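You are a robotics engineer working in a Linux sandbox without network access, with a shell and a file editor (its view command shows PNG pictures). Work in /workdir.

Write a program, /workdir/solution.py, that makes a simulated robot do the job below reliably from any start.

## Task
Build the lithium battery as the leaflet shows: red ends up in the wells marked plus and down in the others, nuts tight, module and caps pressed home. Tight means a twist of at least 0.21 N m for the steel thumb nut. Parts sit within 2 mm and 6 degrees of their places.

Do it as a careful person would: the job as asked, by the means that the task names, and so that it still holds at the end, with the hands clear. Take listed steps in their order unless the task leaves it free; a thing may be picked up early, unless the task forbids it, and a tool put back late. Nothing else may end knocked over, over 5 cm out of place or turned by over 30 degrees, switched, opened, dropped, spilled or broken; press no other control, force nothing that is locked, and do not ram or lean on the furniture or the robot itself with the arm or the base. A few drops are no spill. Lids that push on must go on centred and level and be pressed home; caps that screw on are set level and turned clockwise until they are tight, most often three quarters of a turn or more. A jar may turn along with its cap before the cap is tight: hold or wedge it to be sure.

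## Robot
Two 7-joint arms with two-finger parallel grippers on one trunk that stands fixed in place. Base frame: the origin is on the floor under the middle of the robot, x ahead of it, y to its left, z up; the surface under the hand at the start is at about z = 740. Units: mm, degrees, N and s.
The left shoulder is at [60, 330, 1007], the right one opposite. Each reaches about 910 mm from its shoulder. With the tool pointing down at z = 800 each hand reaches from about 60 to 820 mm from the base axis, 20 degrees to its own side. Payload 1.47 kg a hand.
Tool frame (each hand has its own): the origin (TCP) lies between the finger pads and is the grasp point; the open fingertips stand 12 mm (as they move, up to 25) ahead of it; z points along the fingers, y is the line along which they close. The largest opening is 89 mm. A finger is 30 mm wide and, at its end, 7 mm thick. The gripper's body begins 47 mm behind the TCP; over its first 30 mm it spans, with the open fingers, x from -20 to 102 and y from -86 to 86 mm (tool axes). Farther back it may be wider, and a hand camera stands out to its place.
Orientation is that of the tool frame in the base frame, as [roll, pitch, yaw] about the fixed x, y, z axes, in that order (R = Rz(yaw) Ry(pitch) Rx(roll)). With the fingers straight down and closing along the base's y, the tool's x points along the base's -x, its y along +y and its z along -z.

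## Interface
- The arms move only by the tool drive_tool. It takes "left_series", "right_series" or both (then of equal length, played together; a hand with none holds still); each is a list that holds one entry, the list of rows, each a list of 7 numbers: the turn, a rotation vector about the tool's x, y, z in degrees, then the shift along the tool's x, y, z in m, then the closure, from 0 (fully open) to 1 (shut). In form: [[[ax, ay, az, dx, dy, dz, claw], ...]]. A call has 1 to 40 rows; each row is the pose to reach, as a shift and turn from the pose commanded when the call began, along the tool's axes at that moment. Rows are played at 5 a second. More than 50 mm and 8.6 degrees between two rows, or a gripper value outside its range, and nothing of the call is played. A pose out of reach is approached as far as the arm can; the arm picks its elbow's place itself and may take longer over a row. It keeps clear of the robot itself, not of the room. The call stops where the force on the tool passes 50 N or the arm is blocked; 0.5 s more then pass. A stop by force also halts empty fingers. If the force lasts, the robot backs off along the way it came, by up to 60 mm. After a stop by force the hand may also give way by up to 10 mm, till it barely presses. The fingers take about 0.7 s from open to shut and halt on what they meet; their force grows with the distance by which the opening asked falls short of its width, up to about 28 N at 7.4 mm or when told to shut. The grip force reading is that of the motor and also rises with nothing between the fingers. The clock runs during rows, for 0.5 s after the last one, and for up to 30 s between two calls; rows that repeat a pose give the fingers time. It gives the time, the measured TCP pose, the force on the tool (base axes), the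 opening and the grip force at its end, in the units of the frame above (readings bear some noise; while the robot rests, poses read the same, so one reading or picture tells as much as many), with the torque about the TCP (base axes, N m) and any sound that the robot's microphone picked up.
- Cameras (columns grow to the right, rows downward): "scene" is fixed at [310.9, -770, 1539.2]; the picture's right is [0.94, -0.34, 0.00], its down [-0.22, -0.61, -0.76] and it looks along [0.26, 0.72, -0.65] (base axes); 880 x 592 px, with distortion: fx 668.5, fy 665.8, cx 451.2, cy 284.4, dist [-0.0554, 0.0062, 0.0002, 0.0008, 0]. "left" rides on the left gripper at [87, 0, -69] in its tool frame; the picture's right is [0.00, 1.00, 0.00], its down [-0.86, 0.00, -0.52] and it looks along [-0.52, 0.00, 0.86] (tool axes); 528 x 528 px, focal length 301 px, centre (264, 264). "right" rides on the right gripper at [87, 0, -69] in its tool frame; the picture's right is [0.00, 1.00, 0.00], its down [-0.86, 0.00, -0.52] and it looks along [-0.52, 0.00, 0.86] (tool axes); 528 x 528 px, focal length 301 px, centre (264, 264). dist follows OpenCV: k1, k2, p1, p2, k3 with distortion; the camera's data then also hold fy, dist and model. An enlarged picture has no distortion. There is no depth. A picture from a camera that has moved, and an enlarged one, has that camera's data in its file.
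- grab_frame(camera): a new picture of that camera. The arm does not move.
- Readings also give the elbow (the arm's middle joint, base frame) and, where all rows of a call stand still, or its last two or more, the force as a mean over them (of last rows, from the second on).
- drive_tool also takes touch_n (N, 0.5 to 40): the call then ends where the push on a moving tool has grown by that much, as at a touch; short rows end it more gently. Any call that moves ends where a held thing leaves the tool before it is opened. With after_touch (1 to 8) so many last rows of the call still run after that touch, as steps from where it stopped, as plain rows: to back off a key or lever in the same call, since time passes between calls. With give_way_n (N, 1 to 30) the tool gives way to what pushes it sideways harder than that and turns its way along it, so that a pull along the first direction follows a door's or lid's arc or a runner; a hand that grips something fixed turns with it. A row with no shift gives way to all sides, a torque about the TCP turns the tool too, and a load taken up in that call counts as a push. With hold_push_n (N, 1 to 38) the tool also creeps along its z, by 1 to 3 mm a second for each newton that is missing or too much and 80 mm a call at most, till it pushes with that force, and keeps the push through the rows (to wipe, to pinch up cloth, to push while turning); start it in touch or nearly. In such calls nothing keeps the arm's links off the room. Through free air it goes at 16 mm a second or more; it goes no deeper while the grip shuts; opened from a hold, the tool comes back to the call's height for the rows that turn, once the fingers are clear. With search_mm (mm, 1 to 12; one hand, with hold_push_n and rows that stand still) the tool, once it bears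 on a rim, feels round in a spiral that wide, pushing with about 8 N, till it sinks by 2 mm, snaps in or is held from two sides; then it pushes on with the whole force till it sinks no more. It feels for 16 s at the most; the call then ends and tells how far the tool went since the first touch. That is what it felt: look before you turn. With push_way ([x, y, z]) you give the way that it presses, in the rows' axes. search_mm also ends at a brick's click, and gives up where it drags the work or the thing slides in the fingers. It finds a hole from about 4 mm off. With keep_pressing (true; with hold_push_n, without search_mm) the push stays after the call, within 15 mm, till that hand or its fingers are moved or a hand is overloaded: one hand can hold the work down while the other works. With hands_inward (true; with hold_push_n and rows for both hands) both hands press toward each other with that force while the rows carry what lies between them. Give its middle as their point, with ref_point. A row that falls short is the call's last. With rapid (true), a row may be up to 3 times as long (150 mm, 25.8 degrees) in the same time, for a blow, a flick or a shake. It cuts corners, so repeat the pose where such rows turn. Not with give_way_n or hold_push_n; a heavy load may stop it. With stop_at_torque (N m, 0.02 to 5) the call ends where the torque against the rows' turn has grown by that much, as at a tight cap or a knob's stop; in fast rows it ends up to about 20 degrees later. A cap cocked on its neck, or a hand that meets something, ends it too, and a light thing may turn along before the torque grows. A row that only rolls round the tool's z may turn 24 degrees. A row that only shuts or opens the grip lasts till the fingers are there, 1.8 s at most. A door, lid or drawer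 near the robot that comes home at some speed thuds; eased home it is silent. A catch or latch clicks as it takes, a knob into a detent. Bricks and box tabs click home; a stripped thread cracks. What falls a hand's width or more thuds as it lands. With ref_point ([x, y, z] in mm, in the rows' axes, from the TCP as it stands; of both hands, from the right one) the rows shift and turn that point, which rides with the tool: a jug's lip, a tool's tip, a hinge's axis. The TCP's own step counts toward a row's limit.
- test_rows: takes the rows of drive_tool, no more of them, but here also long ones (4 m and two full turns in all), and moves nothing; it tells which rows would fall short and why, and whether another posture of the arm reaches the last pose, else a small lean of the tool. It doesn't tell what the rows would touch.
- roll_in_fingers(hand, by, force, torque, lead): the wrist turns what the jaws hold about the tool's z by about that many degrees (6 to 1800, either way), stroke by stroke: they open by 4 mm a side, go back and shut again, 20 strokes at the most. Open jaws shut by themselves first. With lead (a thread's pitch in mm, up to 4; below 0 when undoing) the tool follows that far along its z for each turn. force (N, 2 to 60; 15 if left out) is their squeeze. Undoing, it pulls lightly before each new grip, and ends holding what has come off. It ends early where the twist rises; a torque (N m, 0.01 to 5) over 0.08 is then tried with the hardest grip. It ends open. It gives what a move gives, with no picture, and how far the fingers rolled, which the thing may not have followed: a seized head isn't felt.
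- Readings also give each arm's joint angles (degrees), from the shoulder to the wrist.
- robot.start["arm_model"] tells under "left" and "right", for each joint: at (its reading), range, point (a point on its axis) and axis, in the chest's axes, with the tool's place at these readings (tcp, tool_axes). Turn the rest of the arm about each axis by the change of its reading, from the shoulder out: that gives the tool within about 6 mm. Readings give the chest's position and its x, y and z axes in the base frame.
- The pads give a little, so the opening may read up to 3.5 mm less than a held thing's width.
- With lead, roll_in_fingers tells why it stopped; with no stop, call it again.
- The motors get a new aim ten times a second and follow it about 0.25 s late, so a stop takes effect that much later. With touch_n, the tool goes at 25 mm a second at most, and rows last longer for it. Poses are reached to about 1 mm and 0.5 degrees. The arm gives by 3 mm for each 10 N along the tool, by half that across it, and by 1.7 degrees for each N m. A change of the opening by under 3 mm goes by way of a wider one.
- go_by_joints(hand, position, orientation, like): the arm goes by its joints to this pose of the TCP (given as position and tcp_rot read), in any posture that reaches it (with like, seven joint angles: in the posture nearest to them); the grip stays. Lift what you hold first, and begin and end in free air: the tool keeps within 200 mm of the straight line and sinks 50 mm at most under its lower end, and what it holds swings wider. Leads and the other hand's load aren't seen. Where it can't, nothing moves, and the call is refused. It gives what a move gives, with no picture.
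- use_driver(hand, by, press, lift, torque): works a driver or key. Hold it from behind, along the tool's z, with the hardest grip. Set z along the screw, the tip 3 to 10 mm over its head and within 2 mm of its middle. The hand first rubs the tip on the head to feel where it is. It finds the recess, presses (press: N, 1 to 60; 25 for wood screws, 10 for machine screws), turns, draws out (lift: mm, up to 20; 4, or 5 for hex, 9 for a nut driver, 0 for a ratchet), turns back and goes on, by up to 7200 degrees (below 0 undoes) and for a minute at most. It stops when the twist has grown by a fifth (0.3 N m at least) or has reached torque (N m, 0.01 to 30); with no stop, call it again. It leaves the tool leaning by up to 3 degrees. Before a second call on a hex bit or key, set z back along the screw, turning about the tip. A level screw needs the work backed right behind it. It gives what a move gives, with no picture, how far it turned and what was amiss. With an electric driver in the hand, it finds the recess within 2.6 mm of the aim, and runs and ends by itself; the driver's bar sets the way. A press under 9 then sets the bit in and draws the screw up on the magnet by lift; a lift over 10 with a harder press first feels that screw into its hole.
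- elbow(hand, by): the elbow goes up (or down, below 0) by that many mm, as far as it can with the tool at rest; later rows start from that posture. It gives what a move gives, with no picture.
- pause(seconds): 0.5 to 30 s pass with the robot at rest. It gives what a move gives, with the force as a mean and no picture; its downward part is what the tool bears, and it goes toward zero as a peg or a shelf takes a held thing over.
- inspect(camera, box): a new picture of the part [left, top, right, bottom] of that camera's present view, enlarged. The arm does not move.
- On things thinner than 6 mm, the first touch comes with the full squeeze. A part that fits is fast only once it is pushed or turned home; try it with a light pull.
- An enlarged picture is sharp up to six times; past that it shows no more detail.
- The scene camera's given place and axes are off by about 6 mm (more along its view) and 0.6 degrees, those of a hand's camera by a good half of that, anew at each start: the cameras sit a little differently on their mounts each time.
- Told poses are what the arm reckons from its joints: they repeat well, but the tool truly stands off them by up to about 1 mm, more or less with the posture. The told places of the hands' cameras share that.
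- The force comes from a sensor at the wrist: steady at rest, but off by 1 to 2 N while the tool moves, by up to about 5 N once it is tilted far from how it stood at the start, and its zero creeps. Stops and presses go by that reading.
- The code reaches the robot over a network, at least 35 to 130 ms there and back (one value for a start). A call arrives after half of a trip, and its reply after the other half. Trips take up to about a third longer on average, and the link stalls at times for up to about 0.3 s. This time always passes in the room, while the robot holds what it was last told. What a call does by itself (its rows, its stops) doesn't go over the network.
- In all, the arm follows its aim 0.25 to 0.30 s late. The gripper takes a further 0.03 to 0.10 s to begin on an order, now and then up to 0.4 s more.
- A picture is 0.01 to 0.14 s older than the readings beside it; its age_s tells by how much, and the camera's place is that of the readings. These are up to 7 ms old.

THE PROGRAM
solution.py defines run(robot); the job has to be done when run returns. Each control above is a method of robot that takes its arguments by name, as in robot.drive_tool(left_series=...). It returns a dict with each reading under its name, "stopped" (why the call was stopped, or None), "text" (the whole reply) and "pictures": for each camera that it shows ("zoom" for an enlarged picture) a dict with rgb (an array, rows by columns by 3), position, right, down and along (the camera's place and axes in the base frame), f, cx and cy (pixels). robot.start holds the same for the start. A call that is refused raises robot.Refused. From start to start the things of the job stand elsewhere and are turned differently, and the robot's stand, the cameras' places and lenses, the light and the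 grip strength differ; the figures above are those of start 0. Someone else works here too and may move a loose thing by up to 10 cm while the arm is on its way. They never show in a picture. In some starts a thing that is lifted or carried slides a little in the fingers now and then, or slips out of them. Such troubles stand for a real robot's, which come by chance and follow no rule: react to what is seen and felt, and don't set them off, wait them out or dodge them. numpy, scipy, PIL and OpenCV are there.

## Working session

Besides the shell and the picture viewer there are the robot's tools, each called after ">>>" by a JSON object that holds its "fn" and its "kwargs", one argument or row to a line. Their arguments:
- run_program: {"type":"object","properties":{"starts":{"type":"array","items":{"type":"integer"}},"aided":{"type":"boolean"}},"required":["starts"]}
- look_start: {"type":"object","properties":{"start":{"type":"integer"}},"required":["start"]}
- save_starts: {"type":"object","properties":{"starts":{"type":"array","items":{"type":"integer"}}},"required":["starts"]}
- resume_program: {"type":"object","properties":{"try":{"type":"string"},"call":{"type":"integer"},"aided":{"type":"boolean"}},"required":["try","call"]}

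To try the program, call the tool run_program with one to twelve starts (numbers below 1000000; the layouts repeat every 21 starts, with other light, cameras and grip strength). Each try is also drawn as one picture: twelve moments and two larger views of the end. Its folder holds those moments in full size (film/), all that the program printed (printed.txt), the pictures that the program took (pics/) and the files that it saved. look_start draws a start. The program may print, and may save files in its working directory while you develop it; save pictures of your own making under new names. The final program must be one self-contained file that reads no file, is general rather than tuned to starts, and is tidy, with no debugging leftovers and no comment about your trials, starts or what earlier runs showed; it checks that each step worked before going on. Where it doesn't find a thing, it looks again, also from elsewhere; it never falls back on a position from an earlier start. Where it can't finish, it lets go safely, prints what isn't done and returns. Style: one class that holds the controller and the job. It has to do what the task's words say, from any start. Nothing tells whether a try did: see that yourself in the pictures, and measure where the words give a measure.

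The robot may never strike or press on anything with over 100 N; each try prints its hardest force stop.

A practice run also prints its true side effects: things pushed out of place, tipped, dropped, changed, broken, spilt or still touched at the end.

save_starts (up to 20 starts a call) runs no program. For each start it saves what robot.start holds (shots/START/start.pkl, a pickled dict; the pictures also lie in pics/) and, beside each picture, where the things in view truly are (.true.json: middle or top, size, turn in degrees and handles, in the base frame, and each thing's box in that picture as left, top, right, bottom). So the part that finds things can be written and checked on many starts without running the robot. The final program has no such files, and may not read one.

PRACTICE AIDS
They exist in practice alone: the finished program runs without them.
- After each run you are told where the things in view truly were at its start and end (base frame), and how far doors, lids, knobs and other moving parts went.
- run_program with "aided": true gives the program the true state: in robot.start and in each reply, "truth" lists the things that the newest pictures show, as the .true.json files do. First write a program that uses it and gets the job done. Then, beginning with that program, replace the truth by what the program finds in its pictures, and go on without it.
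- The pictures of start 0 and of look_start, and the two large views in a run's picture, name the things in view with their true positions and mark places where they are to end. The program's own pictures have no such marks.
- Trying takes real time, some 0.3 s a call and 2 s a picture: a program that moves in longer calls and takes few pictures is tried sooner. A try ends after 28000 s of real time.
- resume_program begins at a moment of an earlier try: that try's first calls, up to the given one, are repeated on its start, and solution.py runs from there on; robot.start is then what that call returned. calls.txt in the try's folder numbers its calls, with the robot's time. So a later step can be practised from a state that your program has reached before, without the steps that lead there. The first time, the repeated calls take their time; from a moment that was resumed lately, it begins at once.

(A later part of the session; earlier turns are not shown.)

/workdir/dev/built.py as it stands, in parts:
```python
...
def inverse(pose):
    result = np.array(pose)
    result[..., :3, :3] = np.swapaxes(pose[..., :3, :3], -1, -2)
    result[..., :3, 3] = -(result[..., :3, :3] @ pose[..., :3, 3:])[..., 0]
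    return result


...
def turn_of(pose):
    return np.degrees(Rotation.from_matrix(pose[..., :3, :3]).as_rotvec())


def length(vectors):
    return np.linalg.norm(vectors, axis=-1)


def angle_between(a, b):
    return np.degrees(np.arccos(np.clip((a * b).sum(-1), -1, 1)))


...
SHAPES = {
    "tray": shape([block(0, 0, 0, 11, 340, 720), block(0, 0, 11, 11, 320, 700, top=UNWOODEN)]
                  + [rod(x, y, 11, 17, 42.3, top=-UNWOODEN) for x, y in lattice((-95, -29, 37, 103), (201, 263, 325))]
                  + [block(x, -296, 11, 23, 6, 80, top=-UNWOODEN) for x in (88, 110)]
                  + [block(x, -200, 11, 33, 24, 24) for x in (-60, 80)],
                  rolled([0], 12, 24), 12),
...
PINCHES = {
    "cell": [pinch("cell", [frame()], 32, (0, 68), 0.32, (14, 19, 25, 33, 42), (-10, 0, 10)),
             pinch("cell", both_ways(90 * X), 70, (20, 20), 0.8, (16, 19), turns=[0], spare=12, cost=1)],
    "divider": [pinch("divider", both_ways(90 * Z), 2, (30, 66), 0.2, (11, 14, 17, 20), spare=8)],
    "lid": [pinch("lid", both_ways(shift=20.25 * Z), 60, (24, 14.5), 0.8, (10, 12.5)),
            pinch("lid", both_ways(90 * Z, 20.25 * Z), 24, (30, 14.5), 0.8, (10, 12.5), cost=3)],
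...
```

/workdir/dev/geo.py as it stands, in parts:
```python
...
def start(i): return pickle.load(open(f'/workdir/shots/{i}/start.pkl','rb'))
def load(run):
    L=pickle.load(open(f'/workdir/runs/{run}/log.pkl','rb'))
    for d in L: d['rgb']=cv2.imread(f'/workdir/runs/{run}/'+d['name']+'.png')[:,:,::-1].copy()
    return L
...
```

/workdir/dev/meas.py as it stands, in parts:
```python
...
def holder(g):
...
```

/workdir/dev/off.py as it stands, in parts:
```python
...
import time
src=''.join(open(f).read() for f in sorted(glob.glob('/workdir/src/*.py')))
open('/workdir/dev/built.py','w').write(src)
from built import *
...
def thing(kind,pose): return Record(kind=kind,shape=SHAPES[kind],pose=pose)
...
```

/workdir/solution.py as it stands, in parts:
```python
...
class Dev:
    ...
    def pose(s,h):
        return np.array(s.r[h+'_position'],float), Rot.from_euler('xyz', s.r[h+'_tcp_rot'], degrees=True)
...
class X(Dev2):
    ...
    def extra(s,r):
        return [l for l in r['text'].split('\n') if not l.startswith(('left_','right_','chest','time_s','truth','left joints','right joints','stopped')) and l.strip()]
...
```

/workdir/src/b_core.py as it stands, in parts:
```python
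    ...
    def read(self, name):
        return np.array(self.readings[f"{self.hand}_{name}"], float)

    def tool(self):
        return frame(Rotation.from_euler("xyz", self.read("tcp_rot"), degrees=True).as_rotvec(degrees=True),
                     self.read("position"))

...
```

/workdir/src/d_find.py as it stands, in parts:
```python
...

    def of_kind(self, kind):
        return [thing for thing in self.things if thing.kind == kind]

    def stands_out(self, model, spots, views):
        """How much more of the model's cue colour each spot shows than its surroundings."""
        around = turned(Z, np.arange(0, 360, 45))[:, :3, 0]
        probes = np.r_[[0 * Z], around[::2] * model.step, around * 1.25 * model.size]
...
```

```bash
cd /workdir; cat dev/xp.py | sed -n 1,200p | tail -22; echo ------; cat dev/x3.py; echo -----; cat dev/x4.py; echo ----; cat dev/x5.py; ls runs/016_start16 runs/017_start16; tail -30 runs/017_start16/printed.txt | cut -c1-260
```

```text
        r=s.drive(h,rows,**k); q,Q=s.pose(h)
        s.cmd[h]=(q,Q) if (r['stopped'] or 'hold_push_n' in k or 'give_way_n' in k) else (p,R)
        if note is not None: print(note,'to',p,'err',q-p,(Q*R.inv()).as_rotvec(degrees=True),'F',r[h+'_ft_force'],'M',r[h+'_moment'],'gap',r[h+'_finger_gap'],'t',r['time_s'],r['stopped'] or '', s.extra(r))
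        return r
    def extra(s,r):
        return [l for l in r['text'].split('\n') if not l.startswith(('left_','right_','chest','time_s','truth','left joints','right joints','stopped')) and l.strip()]
    def G(s,h,gap,note=None):
        s.claw[h]=1-gap/88.9; r=s.drive(h,[[0,0,0,0,0,0,s.claw[h]]])
        if note is not None: print(note,'gap',r[h+'_finger_gap'],'f',r[h+'_finger_force'],'F',r[h+'_ft_force'],'t',r['time_s'],s.extra(r))
    def exit(s):
        A=s.arm['left']; q=np.array(s.r['left_joint angles']); q[0]+=20; q[6]+=30
        s.J('right',[450,-330,1100],ori(0,0)); p,R=A.fk(q)[:2]
        s.r.update(s.robot.go_by_joints(hand='left',position=p.tolist(),orientation=Rot.from_matrix(R).as_euler('xyz',degrees=True).tolist(),like=q.tolist()))
        s.J('left',[520,200,1100],ori(0,0))
    def shot(s,h,P,half,name,heading,tilt,slant,dist):
        s.J(h,*viewpose(P,heading,tilt,slant,dist)); s.zoom(h,P,half,name)
def run(robot):
    import contextlib,traceback
    with contextlib.redirect_stdout(open('out.txt','w')):
        try: go(X(robot))
        except Exception: traceback.print_exc(file=__import__('sys').stdout)
Z=np.array([0,0,1.])
------
def go(d):
    T=np.array([420,-239,784.]); H=np.array([485,-39,0.]); L=np.array([325,-39,0.])
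    d.J('left',[450,330,1100],ori(0,0)); h='right'
    R=ori(0,0); d.J(h,T+130*Z,R); d.G(h,20)
    d.M(h,[T[0],T[1],817-14+25]); d.G(h,0,'grip'); d.M(h,T+200*Z)
    R=ori(90,0); d.J(h,H+984*Z,R)
    C=H+[0,100,784]; arm=np.array([0,-100,77.]); t=Rot.from_euler('x',-3,degrees=True)
    d.M(h,C+[0,-3,20]+t.apply(arm),t*R,note='over'); d.M(h,C+[0,-3,0]+t.apply(arm),step=5,touch_n=4,note='corner')
    d.M(h,C+[0,1,0]+t.apply(arm),step=2,hold=2,note='slide'); d.M(h,C+[0,.5,-3]+arm,R,step=2,hold=2,note='level'); d.frame(h,'div_level')
    d.M(h,H+826*Z,step=5,touch_n=8,note='div in'); d.frame(h,'div_done')
    d.G(h,12,'open'); d.M(h,H+900*Z)
    d.J(h,L+900*Z,R); d.G(h,40); d.M(h,L+(765.5+25)*Z); d.G(h,0,'grip'); d.M(h,L+930*Z)
    d.M(h,H+900*Z,note='over',hold=2); d.M(h,H+855*Z,step=3,touch_n=8,note='lid on'); d.frame(h,'lid_on')
    d.M(h,d.cmd[h][0],hold=3,hold_push_n=10,note='press'); d.G(h,40,'open'); d.M(h,H+950*Z)
    d.shot(h,H+[0,-137,845],45,'studR',-90,0,55,220)
    for k,(N,S) in enumerate(((np.array([291,-417,0.]),H+[0,-137,0]),(np.array([228,-153,0.]),H+[0,137,0]))):
        R=ori(45,0); d.J(h,N+900*Z,R); d.G(h,45); d.M(h,N+776*Z); d.G(h,0,'grip'); d.M(h,N+950*Z)
        d.J(h,S+950*Z,R); d.zoom(h,d.pose(h)[0]-25*Z,40,f'nut_in{k}'); d.M(h,S+895*Z,note='over'); d.zoom(h,d.pose(h)[0]-25*Z,40,f'nut_over{k}')
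        d.M(h,S+865*Z,step=3,touch_n=5,note='nut on'); d.zoom(h,d.pose(h)[0]-25*Z,40,f'nut_on{k}')
        if k==0: d.M(h,d.cmd[h][0],hold=3,hold_push_n=6,search_mm=3,note='search')
        for i in range(3):
            r=d.robot.roll_in_fingers(hand=h,by=720 if i==0 else 1800,lead=2,torque=0.3); d.r.update(r)
            print('roll',d.pose(h)[0],r[h+'_tcp_rot'],r[h+'_finger_gap'],r[h+'_ft_force'],r[h+'_moment'],r['time_s'],r['stopped'],d.extra(r)); d.zoom(h,d.pose(h)[0]-25*Z,40,f'nut_roll{k}{i}')
            if r['stopped']: break
        d.cmd[h]=d.pose(h); d.claw[h]=.5; d.M(h,S+950*Z)
-----
def go(d):
    T=np.array([420,-239,784.]); H=np.array([485,-39,0.]); L=np.array([325,-39,0.])
    d.J('left',[450,330,1100],ori(0,0)); h='right'
    R=ori(0,0); d.J(h,T+130*Z,R); d.G(h,20)
    d.M(h,[T[0],T[1],817-14+25]); d.G(h,0); d.M(h,T+200*Z)
    R=ori(90,0); d.J(h,H+984*Z,R)
    C=H+[0,100,784]; arm=np.array([0,-100,77.]); t=Rot.from_euler('x',-3,degrees=True)
    d.M(h,C+[0,-3,20]+t.apply(arm),t*R); d.M(h,C+[0,-3,0]+t.apply(arm),step=5,touch_n=4)
    d.M(h,C+[0,0,0]+t.apply(arm),step=2); d.M(h,C+[0,-.5,-3]+arm,R,step=2)
    d.M(h,H+[0,-.5,826],step=5,touch_n=8,note='div in')
    d.G(h,12); d.M(h,H+900*Z)
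    d.J(h,L+900*Z,R); d.G(h,40); d.M(h,L+(765.5+27)*Z); d.G(h,0,'grip'); d.M(h,L+930*Z)
    P=H+[-1.5,-.7,0]
    d.M(h,P+890*Z,note='over',hold=2); d.M(h,P+855*Z,step=3,touch_n=8,note='lid on'); d.frame(h,'lid_on')
    d.M(h,d.cmd[h][0],hold=3,hold_push_n=10,note='press'); d.G(h,40,'open'); d.M(h,H+950*Z)
    d.shot(h,H+[0,137,845],45,'studL',0,0,55,220)
    N,S=np.array([291,-417,0.]),H+[-.5,-137,0]
    R=ori(-170,0); d.J(h,N+900*Z,ori(0,0)); d.G(h,45); d.M(h,N+776*Z); d.G(h,0,'grip'); d.M(h,N+950*Z)
    d.J(h,S+950*Z,R); print(d.r[h+'_joint angles']); d.M(h,S+895*Z,note='over')
    d.M(h,S+865*Z,step=3,touch_n=5,note='nut on'); print(d.r['text'][-200:])
    d.J(h,d.cmd[h][0],R) if False else None
    def spin(deg,c,dz=0,**k):
        n=int(np.ceil(abs(deg)/23.9)); rows=[[0,0,float(deg*i/n),0,0,float(dz*i/n/1000),c] for i in range(1,n+1)]
        r=d.drive(h,rows,**k); print('spin',deg,d.pose(h)[0],r[h+'_tcp_rot'],r[h+'_joint angles'][6],r[h+'_finger_gap'],r[h+'_ft_force'],r[h+'_moment'],r['time_s'],r['stopped'],d.extra(r)); return r
    j=d.r[h+'_joint angles'][6]
    r=spin(-10,1.); sg=np.sign(j-r[h+'_joint angles'][6]); print('sign',sg)
    for i in range(12):
        j=d.r[h+'_joint angles'][6]; deg=160-sg*j
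        if i<2: r=spin(deg,d.claw[h],hold_push_n=3,stop_at_torque=.1)
        else: r=spin(deg,d.claw[h],dz=deg/360*1.25,stop_at_torque=.1)
        if i in(0,3): d.zoom(h,d.pose(h)[0]-25*Z,40,f'nut_{i}')
        if r['stopped']: break
        d.G(h,36); spin(-320,d.claw[h]); d.G(h,22)
    d.zoom(h,d.pose(h)[0]-25*Z,40,f'nut_end')
    r=d.robot.roll_in_fingers(hand=h,by=360,lead=1.25,torque=0.3); d.r.update(r)
    print('roll',d.pose(h)[0],r[h+'_tcp_rot'],r[h+'_finger_gap'],r[h+'_ft_force'],r[h+'_moment'],r['time_s'],r['stopped'],d.extra(r)); d.zoom(h,d.pose(h)[0]-25*Z,40,f'nut_roll')
    d.cmd[h]=d.pose(h); d.G(h,0,'grip')
    for i in range(6): r=spin(4,1.)
    d.G(h,40);  d.cmd[h]=d.pose(h); d.M(h,S+950*Z)
    for n,P in (('mod',[404,-353,770]),('capk',[383,-453,755]),('capr',[579,-111,755])):
        for k,hd in enumerate((-60,60)): d.shot(h,np.array(P,float),50,f'{n}{k}',hd,10,25,220)
----
def go(d):
    H=np.array([485,-39,0.]); L=np.array([325,-39,0.]); d.exit()
    d.J('left',[450,330,1100],ori(0,0)); h='right'
    def press(P,name,top):
        d.M(h,P+(top+40)*Z); d.G(h,0); d.M(h,P+(top+18)*Z,step=3,touch_n=4,note=name+' touch')
        for f in (10,20,30,38): d.M(h,d.cmd[h][0],hold=5,hold_push_n=f,note=f'{name} press {f}')
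        d.M(h,P+900*Z)
    M=np.array([404,-353,0.]); d.J(h,M+900*Z,ori(85,0)); d.G(h,48); d.M(h,M+(777-13+25)*Z); d.G(h,0,'grip'); d.M(h,M+900*Z); d.zoom(h,d.pose(h)[0]-25*Z,50,'mod_in')
    d.J(h,L+900*Z,ori(90,0)); d.M(h,L+825*Z,note='over'); d.zoom(h,d.pose(h)[0]-25*Z,50,'mod_over'); d.M(h,L+804*Z,step=2,touch_n=4,note='mod touch')
    for f in (8,16,24,32): d.M(h,d.cmd[h][0],hold=5,hold_push_n=f,note=f'mod push {f}')
    d.zoom(h,d.pose(h)[0]-25*Z,50,'mod_on'); d.G(h,45); d.M(h,L+850*Z); press(L,'mod',794.5)
    for n,C,S in (('k',np.array([382,-454.5,0]),L+[-33,98,0]),('r',np.array([577.5,-112,0]),L+[-33,-98,0])):
        d.G(h,40); d.J(h,C+900*Z,ori(-45,0)); d.M(h,C+773*Z); d.G(h,0,'grip'); d.G(h,40); d.M(h,C+900*Z,ori(45,0)); d.M(h,C+773*Z); d.G(h,0,'grip'); d.M(h,C+900*Z)
        d.J(h,S+900*Z,ori(45,0)); d.M(h,S+820*Z,note='over'); d.zoom(h,d.pose(h)[0]-25*Z,35,f'cap{n}_over'); d.M(h,S+795*Z,step=2,touch_n=4,note='cap touch')
        for f in (6,12,18,26): d.M(h,d.cmd[h][0],hold=5,hold_push_n=f,note=f'cap push {f}')
        d.zoom(h,d.pose(h)[0]-25*Z,35,f'cap{n}_on'); d.G(h,40); d.M(h,S+850*Z); press(S,'cap',786)
    d.G(h,80); d.shot(h,L+[-33,-98,775],40,'side_r',-60,-25,60,250); d.shot(h,L+[0,0,785],50,'side_m',0,-20,55,330)
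    N,S=np.array([291,-417,0.]),H+[0,-137,0]
    d.J(h,N+900*Z,ori(0,0)); d.G(h,45); d.M(h,N+776*Z); d.G(h,0,'grip'); d.M(h,N+950*Z)
    d.J(h,S+950*Z,ori(20+120,0)); print(d.r[h+'_joint angles']); d.M(h,S+895*Z,note='over')
    d.M(h,S+865*Z,step=3,touch_n=5,note='nut on')
    def show(n,r): print(n,d.pose(h)[0],r[h+'_tcp_rot'],r[h+'_joint angles'],r[h+'_finger_gap'],r[h+'_ft_force'],r[h+'_moment'],r['time_s'],r['stopped'],d.extra(r))
    dz=240/360*1.25/1000; o=1-36/88.9; c=1-23/88.9
    for i in range(6):
        rows=[[0,0,24.*k-.01,0,0,dz*k/10,c] for k in range(1,11)]
        show('turn',d.drive(h,rows,**(dict(hold_push_n=2) if i<2 else {})))
        rows=[[0,0,0,0,0,0,o]]+[[0,0,-24.*k+.01,0,0,0,o] for k in range(1,11)]+[[0,0,-239.99,0,0,0,c]]
        show('back',d.drive(h,rows))
        if i in (0,5): d.zoom(h,d.pose(h)[0]-25*Z,35,f'nut{i}')
runs/016_start16:
calls.txt
capk0.png
capk1.png
capr0.png
capr1.png
film
film.png
lid_on.png
log.pkl
mod0.png
mod1.png
nut_0.png
nut_3.png
nut_end.png
nut_roll.png
out.txt
pics
printed.txt
solution.py
studL.png

runs/017_start16:
calls.txt
capk_on.png
capk_over.png
capr_on.png
capr_over.png
film
film.png
log.pkl
mod_in.png
mod_on.png
mod_over.png
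nut0.png
nut5.png
out.txt
pics
printed.txt
side_m.png
side_r.png
solution.py
```

```bash
cd /workdir; cat dev/t10.py; cat dev/t8.py; cat dev/ds.py; python3 -c "
import pickle,json
d=pickle.load(open('shots/16/start.pkl','rb')); print(d.keys()); print(d['text'][:1500])"; ls shots/16 shots/16/pics; cat shots/16/pics/*scene.true.json | head -c 1500
```

```text
from t8 import *
from model import ARM_MODEL
import os
FAST=os.environ.get('FAST')
def ready(l):
    b=surveyed(l); b.arms={h:arm_of(ARM_MODEL[h],shifted(1007.1*Z)) for h in HANDS}; b.failures=[]; b.working='left'
    b.walls=b.of_kind('tray')[0].pose[:2,3]+(430,575); return b
def sim(l,verbose=False):
    b=ready(l); H=b.of_kind('holder')[0]; out=[]; T0=time.time(); n=0
    seats=SEATS; pend=True
    for kind,seat in seats:
        goal=raised(H.pose@seat,6*(kind=='divider')); s=[]
        if kind=='cell':
            F=Record(kind='holder',pose=H.pose,shape=joined(SHAPES['holder'],SHAPES['lid'],shifted(71*Z)))
            for t in [t for t in b.things if t.kind in ('nut','module','red cap','black cap') and not hasattr(t,'ok')]:
                fut=b.efforts(t.kind,t.pose,relief_of([F]+[u for u in b.things if u is not t and u.kind not in ('cell','lid','divider')]))[0].min()
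                if fut<4: t.ok=1; continue
                try: m=b.plan([t],H.pose@dict(SEATS)[t.kind],ahead=[F]); t.pose=m.end; out.append(f'EARLY {t.kind} {fut:.1f} {m.cost:.1f}')
                except Trouble: out.append('later')
        for k in range(6):
            C=b.of_kind(kind); t0=time.time()
            if not C: m=Record(thing=None); break
            if kind=='cell' and FAST: m=Record(thing=C[0]); break
            try: m=b.plan(C,goal,[(20*((t.pose[2,2]*goal[2,2]<.9) if goal[2,2]<0 else t.pose[2,2]<-.9)+3*(abs(placed(inverse(H.pose),t.pose[:3,3])[:2])>(170,200)).any())*(kind=='cell') for t in C])
            except Trouble as e: s.append('NOWAY'); m=Record(thing=C[0]); break
            b.working=m.hand; n+=1; A,B=m.start@m.grip,m.end@m.grip
            hold=[c for w in PINCHES[kind] for g,c in zip(w.grips,w.costs) if g is m.grip or np.array_equal(g,m.grip)][0]
            s.append(f"{m.hand[0]}{angle_between(A[:3,2],-Z):.0f}/{angle_between(B[:3,2],-Z):.0f}"+(f"w{m.way.width:.0f}" if len(PINCHES[kind])>1 and m.way is not PINCHES[kind][0] else '')+(f"h{hold:.1f}" if hold>.7 else '')+(f"[{time.time()-t0:.0f}s]" if time.time()-t0>3 else ''))
            if verbose: print(kind,s[-1],m.start[:3,3],m.end[:3,3],m.cost,postures(b.arms[m.hand],A),postures(b.arms[m.hand],B))
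            if m.final: break
            m.thing.pose=m.end
        b.things=[t for t in b.things if t is not m.thing]; H.shape=joined(H.shape,SHAPES[kind],seat)
        if s not in (['l0/0'],['r0/0'],[]): out.append((kind[:3]+':')*(kind!='cell')+'>'.join(s))
    print(l,H.pose[:2,3].round(),n,'moves %.0fs'%(time.time()-T0),' '.join(out),flush=True)
if __name__=='__main__':
    for l in map(int,sys.argv[1:]): sim(l,len(sys.argv)==2)
from tune import *
def surveyed(l):
    b=restore(l); b.things=[thing(*t) for t in pickle.load(open(f'/workdir/dev/sv{l}.pkl','rb'))]; return b
def overlays(b,D,t,half,n=190,k=2):
    out=[]
    for name,d in D.items():
        if name.startswith('right_zone') and 'full' not in name and crop(d,t.pose[:3,3],half*1.3) is not None:
            d=dict(d); v=mk(b,d); d['rgb']=show(b,v,[t])[:,:,::-1]; out.append((name[10],crop(d,t.pose[:3,3],half,n)))
    o={a:c for a,c in out}
    return [o.get(a,np.zeros((n,n,3),'B')) for a in '01']
if __name__=='__main__':
    ims=[]
    for l in (1,7,8,9,13,14,18,20,6,12,16,0):
        b=surveyed(l); ims+=overlays(b,data(l),b.of_kind('module')[0],50,220)
    for l,k in ((12,'black cap'),(11,'red cap'),(13,'red cap'),(1,'black cap')):
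        b=surveyed(l); ims+=overlays(b,data(l),b.of_kind(k)[0],25,220)
    cv2.imwrite('/workdir/view/a.png',mont(ims,8))
import sys; sys.path.insert(0,'/workdir/dev')
from geo import *; from mont import mont; from lay import truth
import glob,functools
np.set_printoptions(suppress=True,precision=2,linewidth=200)
def data(l):
    r=glob.glob(f'/workdir/runs/01[01]_start{105+l}')[0].split('/')[-1]
    return {d['name']:d for d in load(r)}
def crop(d,P,half,n=130):
    P=np.array(P,float); u=proj(d,P); r=d['f']*half/((P-d['position'])@d['along'])
    if min(u)<r*.6 or max(u)>528-r*.6: return None
    M=np.array([[n/2/r,0,n/2-u[0]*n/2/r],[0,n/2/r,n/2-u[1]*n/2/r]])
    return cv2.warpAffine(d['rgb'][:,:,::-1],M,(n,n),flags=cv2.INTER_CUBIC)
dict_keys(['stopped', 'text', 'time_s', 'left_position', 'left_tcp_rot', 'left_ft_force', 'left_moment', 'left_finger_gap', 'left_finger_force', 'left_joint angles', 'left_elbow', 'right_position', 'right_tcp_rot', 'right_ft_force', 'right_moment', 'right_finger_gap', 'right_finger_force', 'right_joint angles', 'right_elbow', 'chest position', 'chest axes', 'pictures', 'arm_model'])
time_s: 0.0
left_position: [421.1, 192.9, 1040.3]
left_tcp_rot: [180.0, 0.0, -179.9]
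left_ft_force: [0.0, 0.0, 0.0]
left_moment: [0.0, 0.0, 0.0]
left_finger_gap: 88.8
left_finger_force: 0.1
left_joint angles: [72.1, -25.8, -42.2, 122.5, -17.4, 77.7, -143.3]
left_elbow: [65.2, 429.1, 1288.0]
right_position: [419.7, -196.1, 1067.2]
right_tcp_rot: [180.0, 0.1, -179.9]
right_ft_force: [0.0, 0.0, 0.0]
right_moment: [0.0, 0.0, 0.0]
right_finger_gap: 88.8
right_finger_force: 0.0
right_joint angles: [92.1, -37.4, -52.4, 117.5, -28.9, 87.7, -132.6]
right_elbow: [107.0, -480.9, 1258.8]
chest position: [-0.2, -0.0, 1006.8]
chest axes: [[1.0, 0.0004, 0.0], [-0.0004, 1.0, 0.0], [0.0, 0.0, 1.0]]
shots/16:
pics
start.pkl

shots/16/pics:
000_left.json
000_left.png
000_left.true.json
000_right.json
000_right.png
000_right.true.json
000_scene.json
000_scene.png
000_scene.true.json
{"time_s": 0.0, "things": [{"name": "lithium cell", "centre": [573.0, 242.0, 786.0], "size": [32.0, 32.0, 70.0], "yaw": 34.0, "tilt": 0, "foot_top_z": [751.0, 821.0], "box": [380, 172, 386, 181]}, {"name": "lithium cell", "centre": [269.0, 356.0, 775.0], "size": [32.0, 32.0, 70.0], "yaw": -7.0, "tilt": 0, "foot_top_z": [740.0, 810.0], "box": [219, 295, 252, 329]}, {"name": "lithium cell", "centre": [315.0, 162.0, 786.0], "size": [32.0, 32.0, 70.0], "yaw": 25.0, "tilt": 180, "foot_top_z": [751.0, 821.0], "box": [349, 309, 376, 342]}, {"name": "lithium cell", "centre": [381.0, 286.0, 786.0], "size": [32.0, 32.0, 70.0], "yaw": -166.0, "tilt": 180, "foot_top_z": [751.0, 821.0], "box": [291, 243, 321, 277]}, {"name": "lithium cell", "centre": [384.0, 363.0, 775.0], "size": [32.0, 32.0, 70.0], "yaw": -127.0, "tilt": 0, "foot_top_z": [740.0, 810.0], "box": [249, 228, 279, 263]}, {"name": "lithium cell", "centre": [381.0, 162.0, 786.0], "size": [32.0, 32.0, 70.0], "yaw": 51.0, "tilt": 180, "foot_top_z":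 [751.0, 821.0], "box": [367, 270, 392, 304]}, {"name": "lithium cell", "centre": [504.0, 371.0, 775.0], "size": [32.0, 32.0, 70.0], "yaw": 6.0, "tilt": 0, "foot_top_z": [740.0, 810.0], "box": [277, 162, 305, 199]}, {"name": "lithium cell", "centre": [447.0, 224.0, 786.0], "size": [32.0, 32.0, 70.0], "yaw": 44.0, "tilt": 180, "foot_top_z": [751.0, 821.0], "box": [347, 218, 372, 254]}, {"name": "lithium cell", "centre": [447.0, 162.0, 786.0], "size": [32.0, 32.0, 70.0], "yaw": -51.0, "t
```

```bash
cd /workdir; python3 - <<'E'
import re,glob
for f in glob.glob('src/*.py'):
    s=open(f).read(); t=re.sub(r'self\.things\.remove\(',r'self.forget(',s)
    if f.endswith('c_sight.py') or f.endswith('d_find.py'):
        t=t.replace('''    def of_kind(self, kind):
        return [thing for thing in self.things if thing.kind == kind]
''','''    def of_kind(self, kind):
        return [thing for thing in self.things if thing.kind == kind]

    def forget(self, thing):
        self.things = [other for other in self.things if other is not thing]
''')
    if t!=s: open(f,'w').write(t)
E
grep -n "def forget" src/*.py
cat > dev/trace.py <<'E'


# ======================= DEV TRACE (not part of the final program) =======================
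import pickle as _pk, time as _tm, traceback as _tb, base64 as _b64, zlib as _zl, sys as _sys
np.set_printoptions(suppress=True, precision=2, linewidth=200)
_LOG = open('trace.txt', 'w', buffering=1)
_STATE = None
def _log(*a): print(*a, file=_LOG)
def _rig(F): return f"{F[:3,3].round(1)} {turn_of(F).round(1)}"
def _txt(r): return ' | '.join(l for l in r['text'].split('\n') if l.strip() and not l.startswith(('left_', 'right_', 'chest', 'time_s', 'truth', 'left joints', 'right joints', 'stopped', 'zoom', 'picture')))[:260]
def _pack(b):
    d = {k: v for k, v in vars(b).items() if k not in ('robot', 'readings', 'shapes', '_fits')}
    names = {id(v): k for k, v in SHAPES.items()}
    class P(_pk.Pickler):
        def persistent_id(s, o):
            if id(o) in names: return names[id(o)]
            for k, ways in PINCHES.items() if isinstance(o, Record) else ():
                for i, w in enumerate(ways):
                    if w is o: return (k, i)
    import io; f = io.BytesIO(); P(f).dump(d); return _zl.compress(f.getvalue())
def _unpack(data):
    import io
    class U(_pk.Unpickler):
        def persistent_load(s, k): return SHAPES[k] if isinstance(k, str) else PINCHES[k[0]][k[1]]
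    return U(io.BytesIO(_zl.decompress(data))).load()
_Plain = BatteryBuilder
class BatteryBuilder(_Plain):
    def __init__(self, robot):
        self._fits = open('fits.pkl', 'wb')
        if _STATE:
            vars(self).update(_unpack(_b64.b64decode(_STATE))); self.robot, self.readings = robot, dict(robot.start)
            self.shapes = dict(SHAPES, holder=self.holder.shape); self._resumed = True; self._np = 0
        else:
            self._n = 0; self._np = 0; self._resumed = False; super().__init__(robot)
    def call(self, control, may_stop=False, **a):
        self._n += 1
        try: r = super().call(control, may_stop, **a)
        except Trouble as t:
            _log(f"  #{self._n} {control} TROUBLE {t} :: {_txt(self.readings)}"); raise
        if control == 'inspect':
            self._np += 1; self._pic = r['pictures']['zoom']
        else:
            o = {k: v for k, v in a.items() if not k.endswith('series') and k not in ('hand', 'position', 'orientation', 'like')}
            n = len(a.get(self.hand + '_series', [[]])[0])
            _log(f"  #{self._n} t{r['time_s']:.0f} {self.hand[0]} {control[:5]}{n or ''} {self.read('position')} g{self.read('finger_gap'):.1f} F{self.read('ft_force')} Mz{self.read('moment')[2]:.2f} {o or ''} {'STOP' * bool(r['stopped'])} {_txt(r)}")
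        return r
    def look(self, *a):
        v = super().look(*a); v.n = self._n
        cv2.imwrite(f'v{self._n}.jpg', self._pic['rgb'][:, :, ::-1], [cv2.IMWRITE_JPEG_QUALITY, 96])
        _pk.dump(('view', self._n, {k: x for k, x in self._pic.items() if k != 'rgb'}, self.hand, self.tool(), float(self.read('finger_gap'))), self._fits)
        self._fits.flush(); return v
    def follow(self, thing, views, *a, **k):
        before = thing.pose; r = super().follow(thing, views, *a, **k)
        _pk.dump(('follow', [v.n for v in views], thing.kind, before, thing.pose, dict(self.mount)), self._fits)
        if r is False or thing.kind == 'holder' or (self.load and thing is self.load.thing) or length((thing.pose - before)[:3, 3]) > 1 or thing is getattr(self, '_target', None):
            _log(f"    follow {thing.kind} {r} q{thing.quality:.2f} n{thing.seen} d{(thing.pose - before)[:3, 3].round(1)} r{turn_of(thing.pose @ inverse(before)).round(1)} at {thing.pose[:3,3].round(1)} v{[v.n for v in views][:3]}")
        return r
    def search(self, kind, views, *a):
        t0 = _tm.process_time(); r = super().search(kind, views, *a)
        _log(f"    search {kind} v{[v.n for v in views][:3]} {_tm.process_time() - t0:.1f}s:", '; '.join(f"{_rig(t.pose)} q{t.quality:.2f} n{t.seen}" for t in r)); return r
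    def plan(self, things, *a, **k):
        t0 = _tm.process_time(); m = super().plan(things, *a, **k); A, B = m.start @ m.grip, m.end @ m.grip; self._target = m.thing
        _log(f"PLAN {things[0].kind} {m.hand} final={m.final} cost{m.cost:.1f} {m.start[:3,3].round()}->{m.end[:3,3].round()} lean {angle_between(A[:3,2],-Z):.0f}/{angle_between(B[:3,2],-Z):.0f} w{m.way.width} grip{inverse(m.grip)[:3,3].round(1)} {_tm.process_time() - t0:.1f}s"); return m
    def save(self, what):
        open(f'state{self._n}.pkl', 'wb').write(_pack(self)); _log(f"== {what} call {self._n} t{self.readings['time_s']:.0f} done {len(self.done)}")
    def persist(self, step, *a):
        if step.__name__ != 'make_room': self.save(f"{step.__name__} {a[0] if a and isinstance(a[0], str) else ''}")
        return super().persist(step, *a)
    def recover(self, trouble):
        _log(f"!! RECOVER {trouble}"); self.save('recover'); return super().recover(trouble)
    def find_station(self):
        if not self._resumed: super().find_station(); _log('mounts', *[_rig(m) for m in self.mount.values()], 'holder', _rig(self.holder.pose))
    def survey(self):
        if self._resumed: self._resumed = False; return
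        super().survey(); _log('survey', {k: len(self.of_kind(k)) - n for k, n in self.to_come.items() if len(self.of_kind(k)) != n})
    def build(self):
        try: super().build()
        except BaseException: _tb.print_exc(file=_LOG); print('CRASH', _tb.format_exc()[-300:])
        self.save('end')
E
cat > dev/build.py <<'E'
import sys,glob,base64
src=''.join(open(f).read() for f in sorted(glob.glob('/workdir/src/*.py')))
open('/workdir/dev/built.py','w').write(src)
if 'final' not in sys.argv:
    tr=open('/workdir/dev/trace.py').read()
    for a in sys.argv[1:]:
        if a.endswith('.pkl'): tr=tr.replace('_STATE = None','_STATE = %r'%base64.b64encode(open(a,'rb').read()).decode())
        if a.endswith('.py'): tr+=open(a).read()
    src+=tr
open('/workdir/solution.py','w').write(src); compile(src,'solution.py','exec'); print('built',len(src.splitlines()),'lines')
E
python3 dev/build.py
cd /tmp && time python3 -c "
import sys; sys.path.insert(0,'/workdir'); import solution"; head -20 /workdir/runs/017_start16/calls.txt
```

```text
src/d_find.py:11:    def forget(self, thing):
built 1379 lines
1 3.4 s go_by_joints
2 4.8 s go_by_joints
3 8.1 s go_by_joints
4 10.2 s go_by_joints
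5 12.8 s go_by_joints
6 14.0 s drive_tool
7 15.2 s drive_tool
8 16.4 s drive_tool
9 17.6 s drive_tool
10 17.7 s inspect
11 20.2 s go_by_joints
12 22.1 s drive_tool
13 22.1 s inspect
14 24.3 s drive_tool
15 26.1 s drive_tool
16 27.9 s drive_tool
17 29.7 s drive_tool
18 31.5 s drive_tool
19 31.6 s inspect
20 33.5 s drive_tool
real	0m0.589s
user	0m0.682s
sys	0m0.041s
```

>>> {"fn": "run_program", "kwargs": {
  "starts": [16]
}}

```text
start 16: the program ran to its end; ended at 1025 s after 943 calls; force stops 0; side effects: cells nut1 is still touched; picture: runs/018_start16/film.png
truly, at the start (base frame, mm): lithium cell middle [573.0, 242.0, 786.0], turned 34.0 degrees; lithium cell middle [269.0, 356.0, 775.0], turned -7.0 degrees; lithium cell middle [315.0, 162.0, 786.0], turned 25.0 degrees; lithium cell middle [381.0, 286.0, 786.0], turned -166.0 degrees; lithium cell middle [384.0, 363.0, 775.0], turned -127.0 degrees; lithium cell middle [381.0, 162.0, 786.0], turned 51.0 degrees; lithium cell middle [504.0, 371.0, 775.0], turned 6.0 degrees; lithium cell middle [447.0, 224.0, 786.0], turned 44.0 degrees; lithium cell middle [447.0, 162.0, 786.0], turned -51.0 degrees; lithium cell middle [596.0, 154.0, 775.0], turned 152.0 degrees; lithium cell middle [513.0, 224.0, 786.0], turned -3.0 degrees; lithium cell middle [253.0, 170.0, 786.0], turned 5.0 degrees; cell divider middle [420.0, -239.0, 784.0], turned 0.0 degrees; contact lid middle [325.0, -39.0, 765.0], turned -90.0 degrees; steel thumb nut middle [228.0, -153.0, 751.0], turned 117.0 degrees; steel thumb nut middle [291.0, -417.0, 751.0], turned 51.0 degrees
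truly, at the end (base frame, mm): lithium cell middle [518.0, -19.0, 795.0], turned -58.0 degrees; lithium cell middle [453.0, -139.0, 795.0], turned -86.0 degrees; lithium cell middle [452.0, -99.0, 795.0], turned -88.0 degrees; lithium cell middle [452.0, 61.0, 795.0], turned -166.0 degrees; lithium cell middle [452.0, 21.0, 795.0], turned 86.0 degrees; lithium cell middle [452.0, -19.0, 795.0], turned -66.0 degrees; lithium cell middle [518.0, -99.0, 795.0], turned -122.0 degrees; lithium cell middle [519.0, -59.0, 795.0], turned 6.0 degrees; lithium cell middle [519.0, -139.0, 795.0], turned -131.0 degrees; lithium cell middle [518.0, 62.0, 795.0], turned 157.0 degrees; lithium cell middle [518.0, 21.0, 795.0], turned -89.0 degrees; lithium cell middle [452.0, -59.0, 795.0], turned -110.0 degrees; contact lid middle [485.0, -39.0, 836.0], turned -90.0 degrees; steel thumb nut middle [228.0, -153.0, 751.0], turned 117.0 degrees; steel thumb nut middle [291.0, -417.0, 897.0], turned 52.0 degrees; balancer module middle [404.0, -353.0, 764.0], turned -95.0 degrees
Trouble: the cell does not go into its place
Trouble: the cell does not go into its place
Trouble: the cell does not go into its place
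Trouble: the cell does not go into its place
Trouble: the cell does not go into its place
Trouble: the cell does not go into its place
Trouble: the cell does not go into its place
Trouble: the cell does not go into its place
Trouble: no free way leads to [ 421. -240.  955.]
Trouble: the holder is not where it was
CRASH ~~~~^^^^^^^^^^
  File "solution.py", line 1280, in persist
    return step(*arguments)
  File "solution.py", line 1270, in bring
    return self.confirm(fitter(turned_seat), seat)
                        ~~~~~~^^^^^^^^^^^^^
  File "solution.py", line 1275, in fit_nut
    raise SystemExit
SystemExit
```

```bash
cd /workdir/runs/018_start16; wc trace.txt; sed -n 1,95p trace.txt | cut -c1-230
```

```text
  896 13781 77254 trace.txt
  #1 t4 r go_by [ 450.2 -199.7 1190.2] g88.8 F[-0.3  0.1  0.2] Mz-0.01   
  #2 t5 l go_by [ 352.    77.  1040.3] g88.8 F[ 0.1 -0.1 -0.2] Mz0.00   
  #3 t9 l go_by [ 520.3  200.5 1099.9] g88.8 F[ 0.  -0.3 -0.1] Mz0.01   
  #4 t11 l go_by [ 340.7  362.1 1170. ] g88.8 F[ 0.   0.  -0.1] Mz0.00   
    search holder v[5] 0.8s: [486.3 -39.9 751. ] [-0.  -0.  -0.4] q0.94 n591
    search lid v[5] 0.6s: [327.6 -38.9 751. ] [-0.  -0.  -0.5] q0.97 n429
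  #6 t15 r go_by [285.8  -1.2 993.5] g88.8 F[ 0.   0.1 -0.1] Mz-0.01   
  #8 t18 r go_by [385.4  23.3 984.6] g88.8 F[0.  0.  0.2] Mz-0.01   
  #10 t20 r go_by [433.9 -75.8 991.3] g88.8 F[-0.6  0.2 -0.1] Mz-0.06   
  #12 t23 r go_by [368.9 -76.5 993.6] g88.8 F[-0.2  0.1  0.2] Mz0.00   
  #14 t26 r go_by [ 340.3 -362.9 1169.8] g88.8 F[ 0.2 -0.1 -0.2] Mz0.00   
  #15 t30 l go_by [370.7  -7.1 993.5] g88.8 F[ 0.1 -0.1 -0.1] Mz0.00   
  #17 t33 l go_by [ 375.  -105.5  984.4] g88.8 F[ 0.   0.  -0.2] Mz0.00   
  #19 t36 l go_by [437.7   3.3 990.6] g88.8 F[0.3 0.  0.1] Mz-0.09   
  #21 t38 l go_by [282.6 -71.3 993.6] g88.8 F[ 0.1 -0.1  0. ] Mz0.01   
mounts [-1.5 -5.9 -3.6] [-0.3  0.2 -0.2] [ 1.1  0.9 -3.5] [ 0.1  0.1 -0.5] holder [484.1 -38.1 751. ] [-0.   0.   0.1]
  #23 t43 l go_by [ 474.3  222.6 1184.2] g88.8 F[0.1 0.1 0. ] Mz-0.01   
  #29 t46 l go_by [ 438.5  129.8 1184.3] g88.8 F[ 0.2 -0.1  0.2] Mz-0.03   
  #35 t49 l go_by [ 339.3  362.5 1169.8] g88.8 F[0.2 0.1 0.1] Mz0.00   
  #36 t51 r go_by [ 449.5 -206.3 1183.9] g88.8 F[-0.4  0.3 -0.2] Mz-0.02   
  #42 t54 r go_by [ 467.7 -308.2 1184.6] g88.8 F[0.3 0.3 0.2] Mz-0.02   
    follow lid True q0.88 n2851 d[ 0.8 -0.9 -0.2] r[0.  0.  0.3] at [325.  -39.3 750.8] v[24, 25, 26]
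    follow holder True q0.90 n3670 d[ 0.7 -0.9 -0.2] r[ 0.  -0.   0.3] at [484.8 -39.  750.8] v[24, 25, 26]
    search tray v[24, 25, 26] 2.8s: [410.  -38.6 740. ] [-0.1  0.1  0.2] q0.82 n2381
    search leaflet v[24, 25, 26] 1.0s: [655.7 -12.6 741. ] [-0.  30.   0.1] q0.73 n228
    search divider v[24, 25, 26] 43.2s: [ 420.5 -239.7  784. ] [-0.  0. 90.] q0.96 n418
    search cell v[24, 25, 26] 10.0s: [267.6 356.5 775. ] [ -0.    0.  -10.7] q0.93 n318; [382.7 363.6 775. ] [-0.   0.   3.6] q0.89 n354; [313.8 162.6 786. ] [  11.2 -179.6    0. ] q0.87 n492; [446. 163. 786.] [ 16.8 179.2   0. ] 
    search module v[24, 25, 26] 21.1s: [ 403.7 -353.9  769.3] [-0.2  7.5 -5. ] q0.91 n338
    search red cap v[24, 25, 26] 2.5s: [ 579.3 -110.7  761. ] [ 0.  -0.  19.6] q0.97 n136
    search black cap v[24, 25, 26] 4.8s: [ 382.7 -458.7  750. ] [-0.  -0.  19.6] q1.00 n99
    search nut v[24, 25, 26] 19.7s: [ 228.4 -153.7  751. ] [ 0.   0.  -5.2] q0.92 n309; [ 291.4 -418.   751. ] [-0.   0.  10.5] q0.88 n224
survey {}
== bring cell call 47 t54 done 0
PLAN cell right final=True cost0.7 [596. 155. 775.]->[517.  61. 795.] lean 7/8 w32 grip[-2.3 -0.  25.2] 5.9s
  #48 t86 r drive1 [ 467.6 -308.3 1184.1] g42.0 F[-0.4 -0.1  0.1] Mz0.01   
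  #49 t89 r go_by [594.6 153.9 945. ] g42.0 F[-0.4 -0.2  0.2] Mz-0.01   
    follow cell True q0.96 n46 d[ 0.6 -1.2  0. ] r[-0. -0.  0.] at [314.4 161.3 786. ] v[50, 51]
    follow cell True q0.79 n72 d[ 1.  -1.4 -0. ] r[0. 0. 0.] at [447.  161.6 786. ] v[50, 51]
    follow cell True q0.75 n158 d[ 2.3 -1.3  0. ] r[ 0. -0. -0.] at [597.8 153.6 775. ] v[50, 51]
    follow cell True q0.86 n78 d[ 1.1 -1.1  0. ] r[-0. -0.  0.] at [513.2 224.1 786. ] v[50, 51]
    follow cell True q0.79 n57 d[ 0.7 -1.1 -0. ] r[-0. -0.  0.] at [380.5 161.6 786. ] v[50, 51]
    follow cell True q0.88 n73 d[ 0.6 -0.9 -0. ] r[-0.  0.  0.] at [446.6 224.1 786. ] v[50, 51]
    follow cell True q1.00 n20 d[ 2.1  0.2 -0. ] r[ 0. -0.  0.] at [504.8 372.1 775. ] v[50, 51]
    follow cell True q0.71 n95 d[ 2.4 -0.6  0. ] r[-0. -0. -0.] at [574.3 242.2 786. ] v[50, 51]
  #52 t90 r drive3 [598.  152.8 844.2] g42.0 F[-0.4 -0.2 -0.1] Mz0.00   
  #53 t93 r drive11 [597.4 153.3 800.7] g42.0 F[-0.3  0.   0.2] Mz-0.01 {'touch_n': 4}  
  #54 t94 r drive1 [597.4 153.3 801. ] g31.9 F[-0.4  0.1  0.1] Mz-0.01   
  #55 t96 r drive4 [597.2 153.6 946.2] g31.9 F[-0.2 -0.2 -1. ] Mz-0.01   
  #56 t98 r go_by [516.9  60.8 945.5] g31.9 F[-0.8  0.4 -1.8] Mz-0.02   
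    follow cell False q0.64 n88 d[0. 0. 0.] r[0. 0. 0.] at [516.9  61.3 919.5] v[57, 58]
    follow cell True q0.86 n84 d[0.4 0.9 3.2] r[-1.2  0.4 -0. ] at [517.2  62.2 922.7] v[57, 58]
    follow holder True q0.87 n350 d[ 1.4 -0.2 -0. ] r[-0.  -0.  -0.4] at [486.2 -39.3 751. ] v[57, 58]
  #59 t99 r drive3 [518.9  58.8 850.3] g31.9 F[-0.2  0.3 -1.4] Mz-0.01   
    follow cell True q0.93 n85 d[0.1 1.  0.1] r[-0.4 -0.  -0. ] at [519.5  61.6 827.6] v[60, 61]
    follow holder True q0.87 n200 d[-0.1 -0.  -0. ] r[-0. -0. -0.] at [486.2 -39.3 751. ] v[60, 61]
  #62 t102 r drive9 [518.6  58.5 821.1] g31.9 F[-0.5  0.6  0.8] Mz0.00 {'touch_n': 4} STOP 
  #63 t103 r drive1 [518.3  56.9 849. ] g31.9 F[-0.2 -0.1 -1.6] Mz-0.01   
    follow cell True q0.92 n85 d[0.1 0.1 0. ] r[0.1 0.  0. ] at [518.9  59.9 826.4] v[64, 65]
    follow holder True q0.91 n211 d[ 0.1  0.  -0. ] r[-0. -0. -0.] at [486.2 -39.3 751. ] v[64, 65]
  #66 t106 r drive9 [518.6  58.7 821.2] g31.9 F[-0.4  0.8  0.3] Mz-0.01 {'touch_n': 4} STOP 
  #67 t107 r drive1 [518.5  56.4 848.8] g31.9 F[-0.3  0.  -1.5] Mz-0.02   
    follow cell True q0.92 n84 d[-0.  0.  0.] r[-0.2 -0.  -0. ] at [519.3  59.6 826.2] v[68, 69]
    follow holder True q0.82 n224 d[-0.2  0.3 -0. ] r[-0. -0. -0.] at [486.  -38.9 751. ] v[68, 69]
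  #70 t109 r drive9 [519.   58.8 836.2] g31.9 F[-0.6  0.  -1.4] Mz-0.02 {'touch_n': 4} STOP 
  #71 t110 r drive1 [520.5  56.5 848.9] g31.9 F[-0.3  0.1 -1.7] Mz-0.01   
    follow cell True q0.90 n85 d[-0.2 -0.3 -0. ] r[ 0.1 -0.   0. ] at [521.1  59.4 826.3] v[72, 73]
    follow holder True q0.84 n223 d[-0.  -0.2 -0. ] r[-0. -0. -0.] at [486.  -39.1 751. ] v[72, 73]
  #74 t112 r drive9 [517.8  59.2 821. ] g31.9 F[0.7 1.  0. ] Mz-0.01 {'touch_n': 4} STOP 
  #75 t113 r drive1 [516.5  57.3 848.5] g31.9 F[-0.4  0.3 -1.5] Mz-0.02   
    follow cell True q0.93 n85 d[ 0.2 -0.7 -0.1] r[ 0.2 -0.   0. ] at [517.1  59.4 825.8] v[76, 77]
    follow holder True q0.86 n215 d[ 0.1 -0.2 -0. ] r[-0.  -0.   0.1] at [486.1 -39.3 751. ] v[76, 77]
  #78 t116 r drive9 [518.8  59.9 820.9] g31.9 F[-0.4  0.2  0. ] Mz-0.01 {'touch_n': 4} STOP 
  #79 t117 r drive1 [518.4  59.7 850. ] g31.9 F[ 0.   0.2 -1.1] Mz-0.01   
    follow cell True q0.92 n86 d[-0.4  0.9  0.1] r[-0.6 -0.  -0. ] at [518.7  62.7 827.4] v[80, 81]
    follow holder True q0.93 n198 d[-0.1  0.2 -0. ] r[-0. -0. -0.] at [486. -39. 751.] v[80, 81]
  #82 t119 r drive9 [518.4  58.  836.5] g31.9 F[-0.5  1.9 -0.7] Mz-0.01 {'touch_n': 4} STOP 
!! RECOVER the cell does not go into its place
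== recover call 82 t119 done 0
  #83 t120 r drive3 [518.2  56.9 942.2] g31.9 F[ 0.   0.4 -1.1] Mz-0.01   
  #84 t122 r go_by [595.7 151.2 942.2] g31.9 F[-0.3  0.6 -1.5] Mz-0.02   
    follow cell True q0.89 n44 d[-0.  -0.1 -0. ] r[ 0.  -0.2  0. ] at [597.7 153.6 919.6] v[85]
  #86 t124 r drive3 [596.6 151.4 820.4] g31.9 F[-0.1  0.5 -1.7] Mz-0.01   
  #87 t126 r drive7 [595.9 152.2 801.1] g31.9 F[-0.1  0.3 -0.2] Mz-0.01 {'touch_n': 4} STOP 
  #88 t128 r drive1 [594.7 151.2 799.4] g42.0 F[-0.3  0.4 -0.4] Mz-0.01   
  #89 t130 r drive3 [595.7 151.1 912.2] g42.0 F[-0.3  0.1  0.1] Mz-0.02   
  #90 t131 r go_by [ 573.9 -238.3 1146.8] g42.0 F[-0.2  0.1  0.1] Mz0.00   
  #96 t135 r go_by [ 443.  -292.4 1176.7] g42.0 F[-0.4  0.4 -0.3] Mz-0.03   
  #102 t138 r go_by [ 339.6 -362.5 1170.1] g42.0 F[-0.2  0.3 -0.4] Mz0.00   
  #103 t140 l go_by [ 565.1  132.9 1146.1] g88.8 F[ 0.3  0.1 -0.4] Mz0.01   
  #109 t144 l go_by [ 425.8  152.4 1176.6] g88.8 F[ 0.2 -0.1 -0.2] Mz0.06   
    follow leaflet True q0.78 n199 d[-0.6 -1.5  0. ] r[-0. -0. -0.] at [655.1 -14.1 741. ] v[91, 92, 93]
    follow cell True q0.85 n440 d[-0.9  1.3  0. ] r[ 0.  0. -0.] at [446.1 162.9 786. ] v[91, 92, 93]
    follow cell True q0.69 n485 d[-2.3 -0.7 -0. ] r[-0.   0.  -0.5] at [595.6 154.  778.5] v[91, 92, 93]
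    follow cell True q0.78 n436 d[-0.8  0.8  0. ] r[ 0.   0.  -0.1] at [379.7 162.4 786. ] v[91, 92, 93]
    follow cell True q0.88 n318 d[-1.6 -0.3  0. ] r[ 0. -0.  0.] at [503.2 371.8 775. ] v[91, 92, 93]
```

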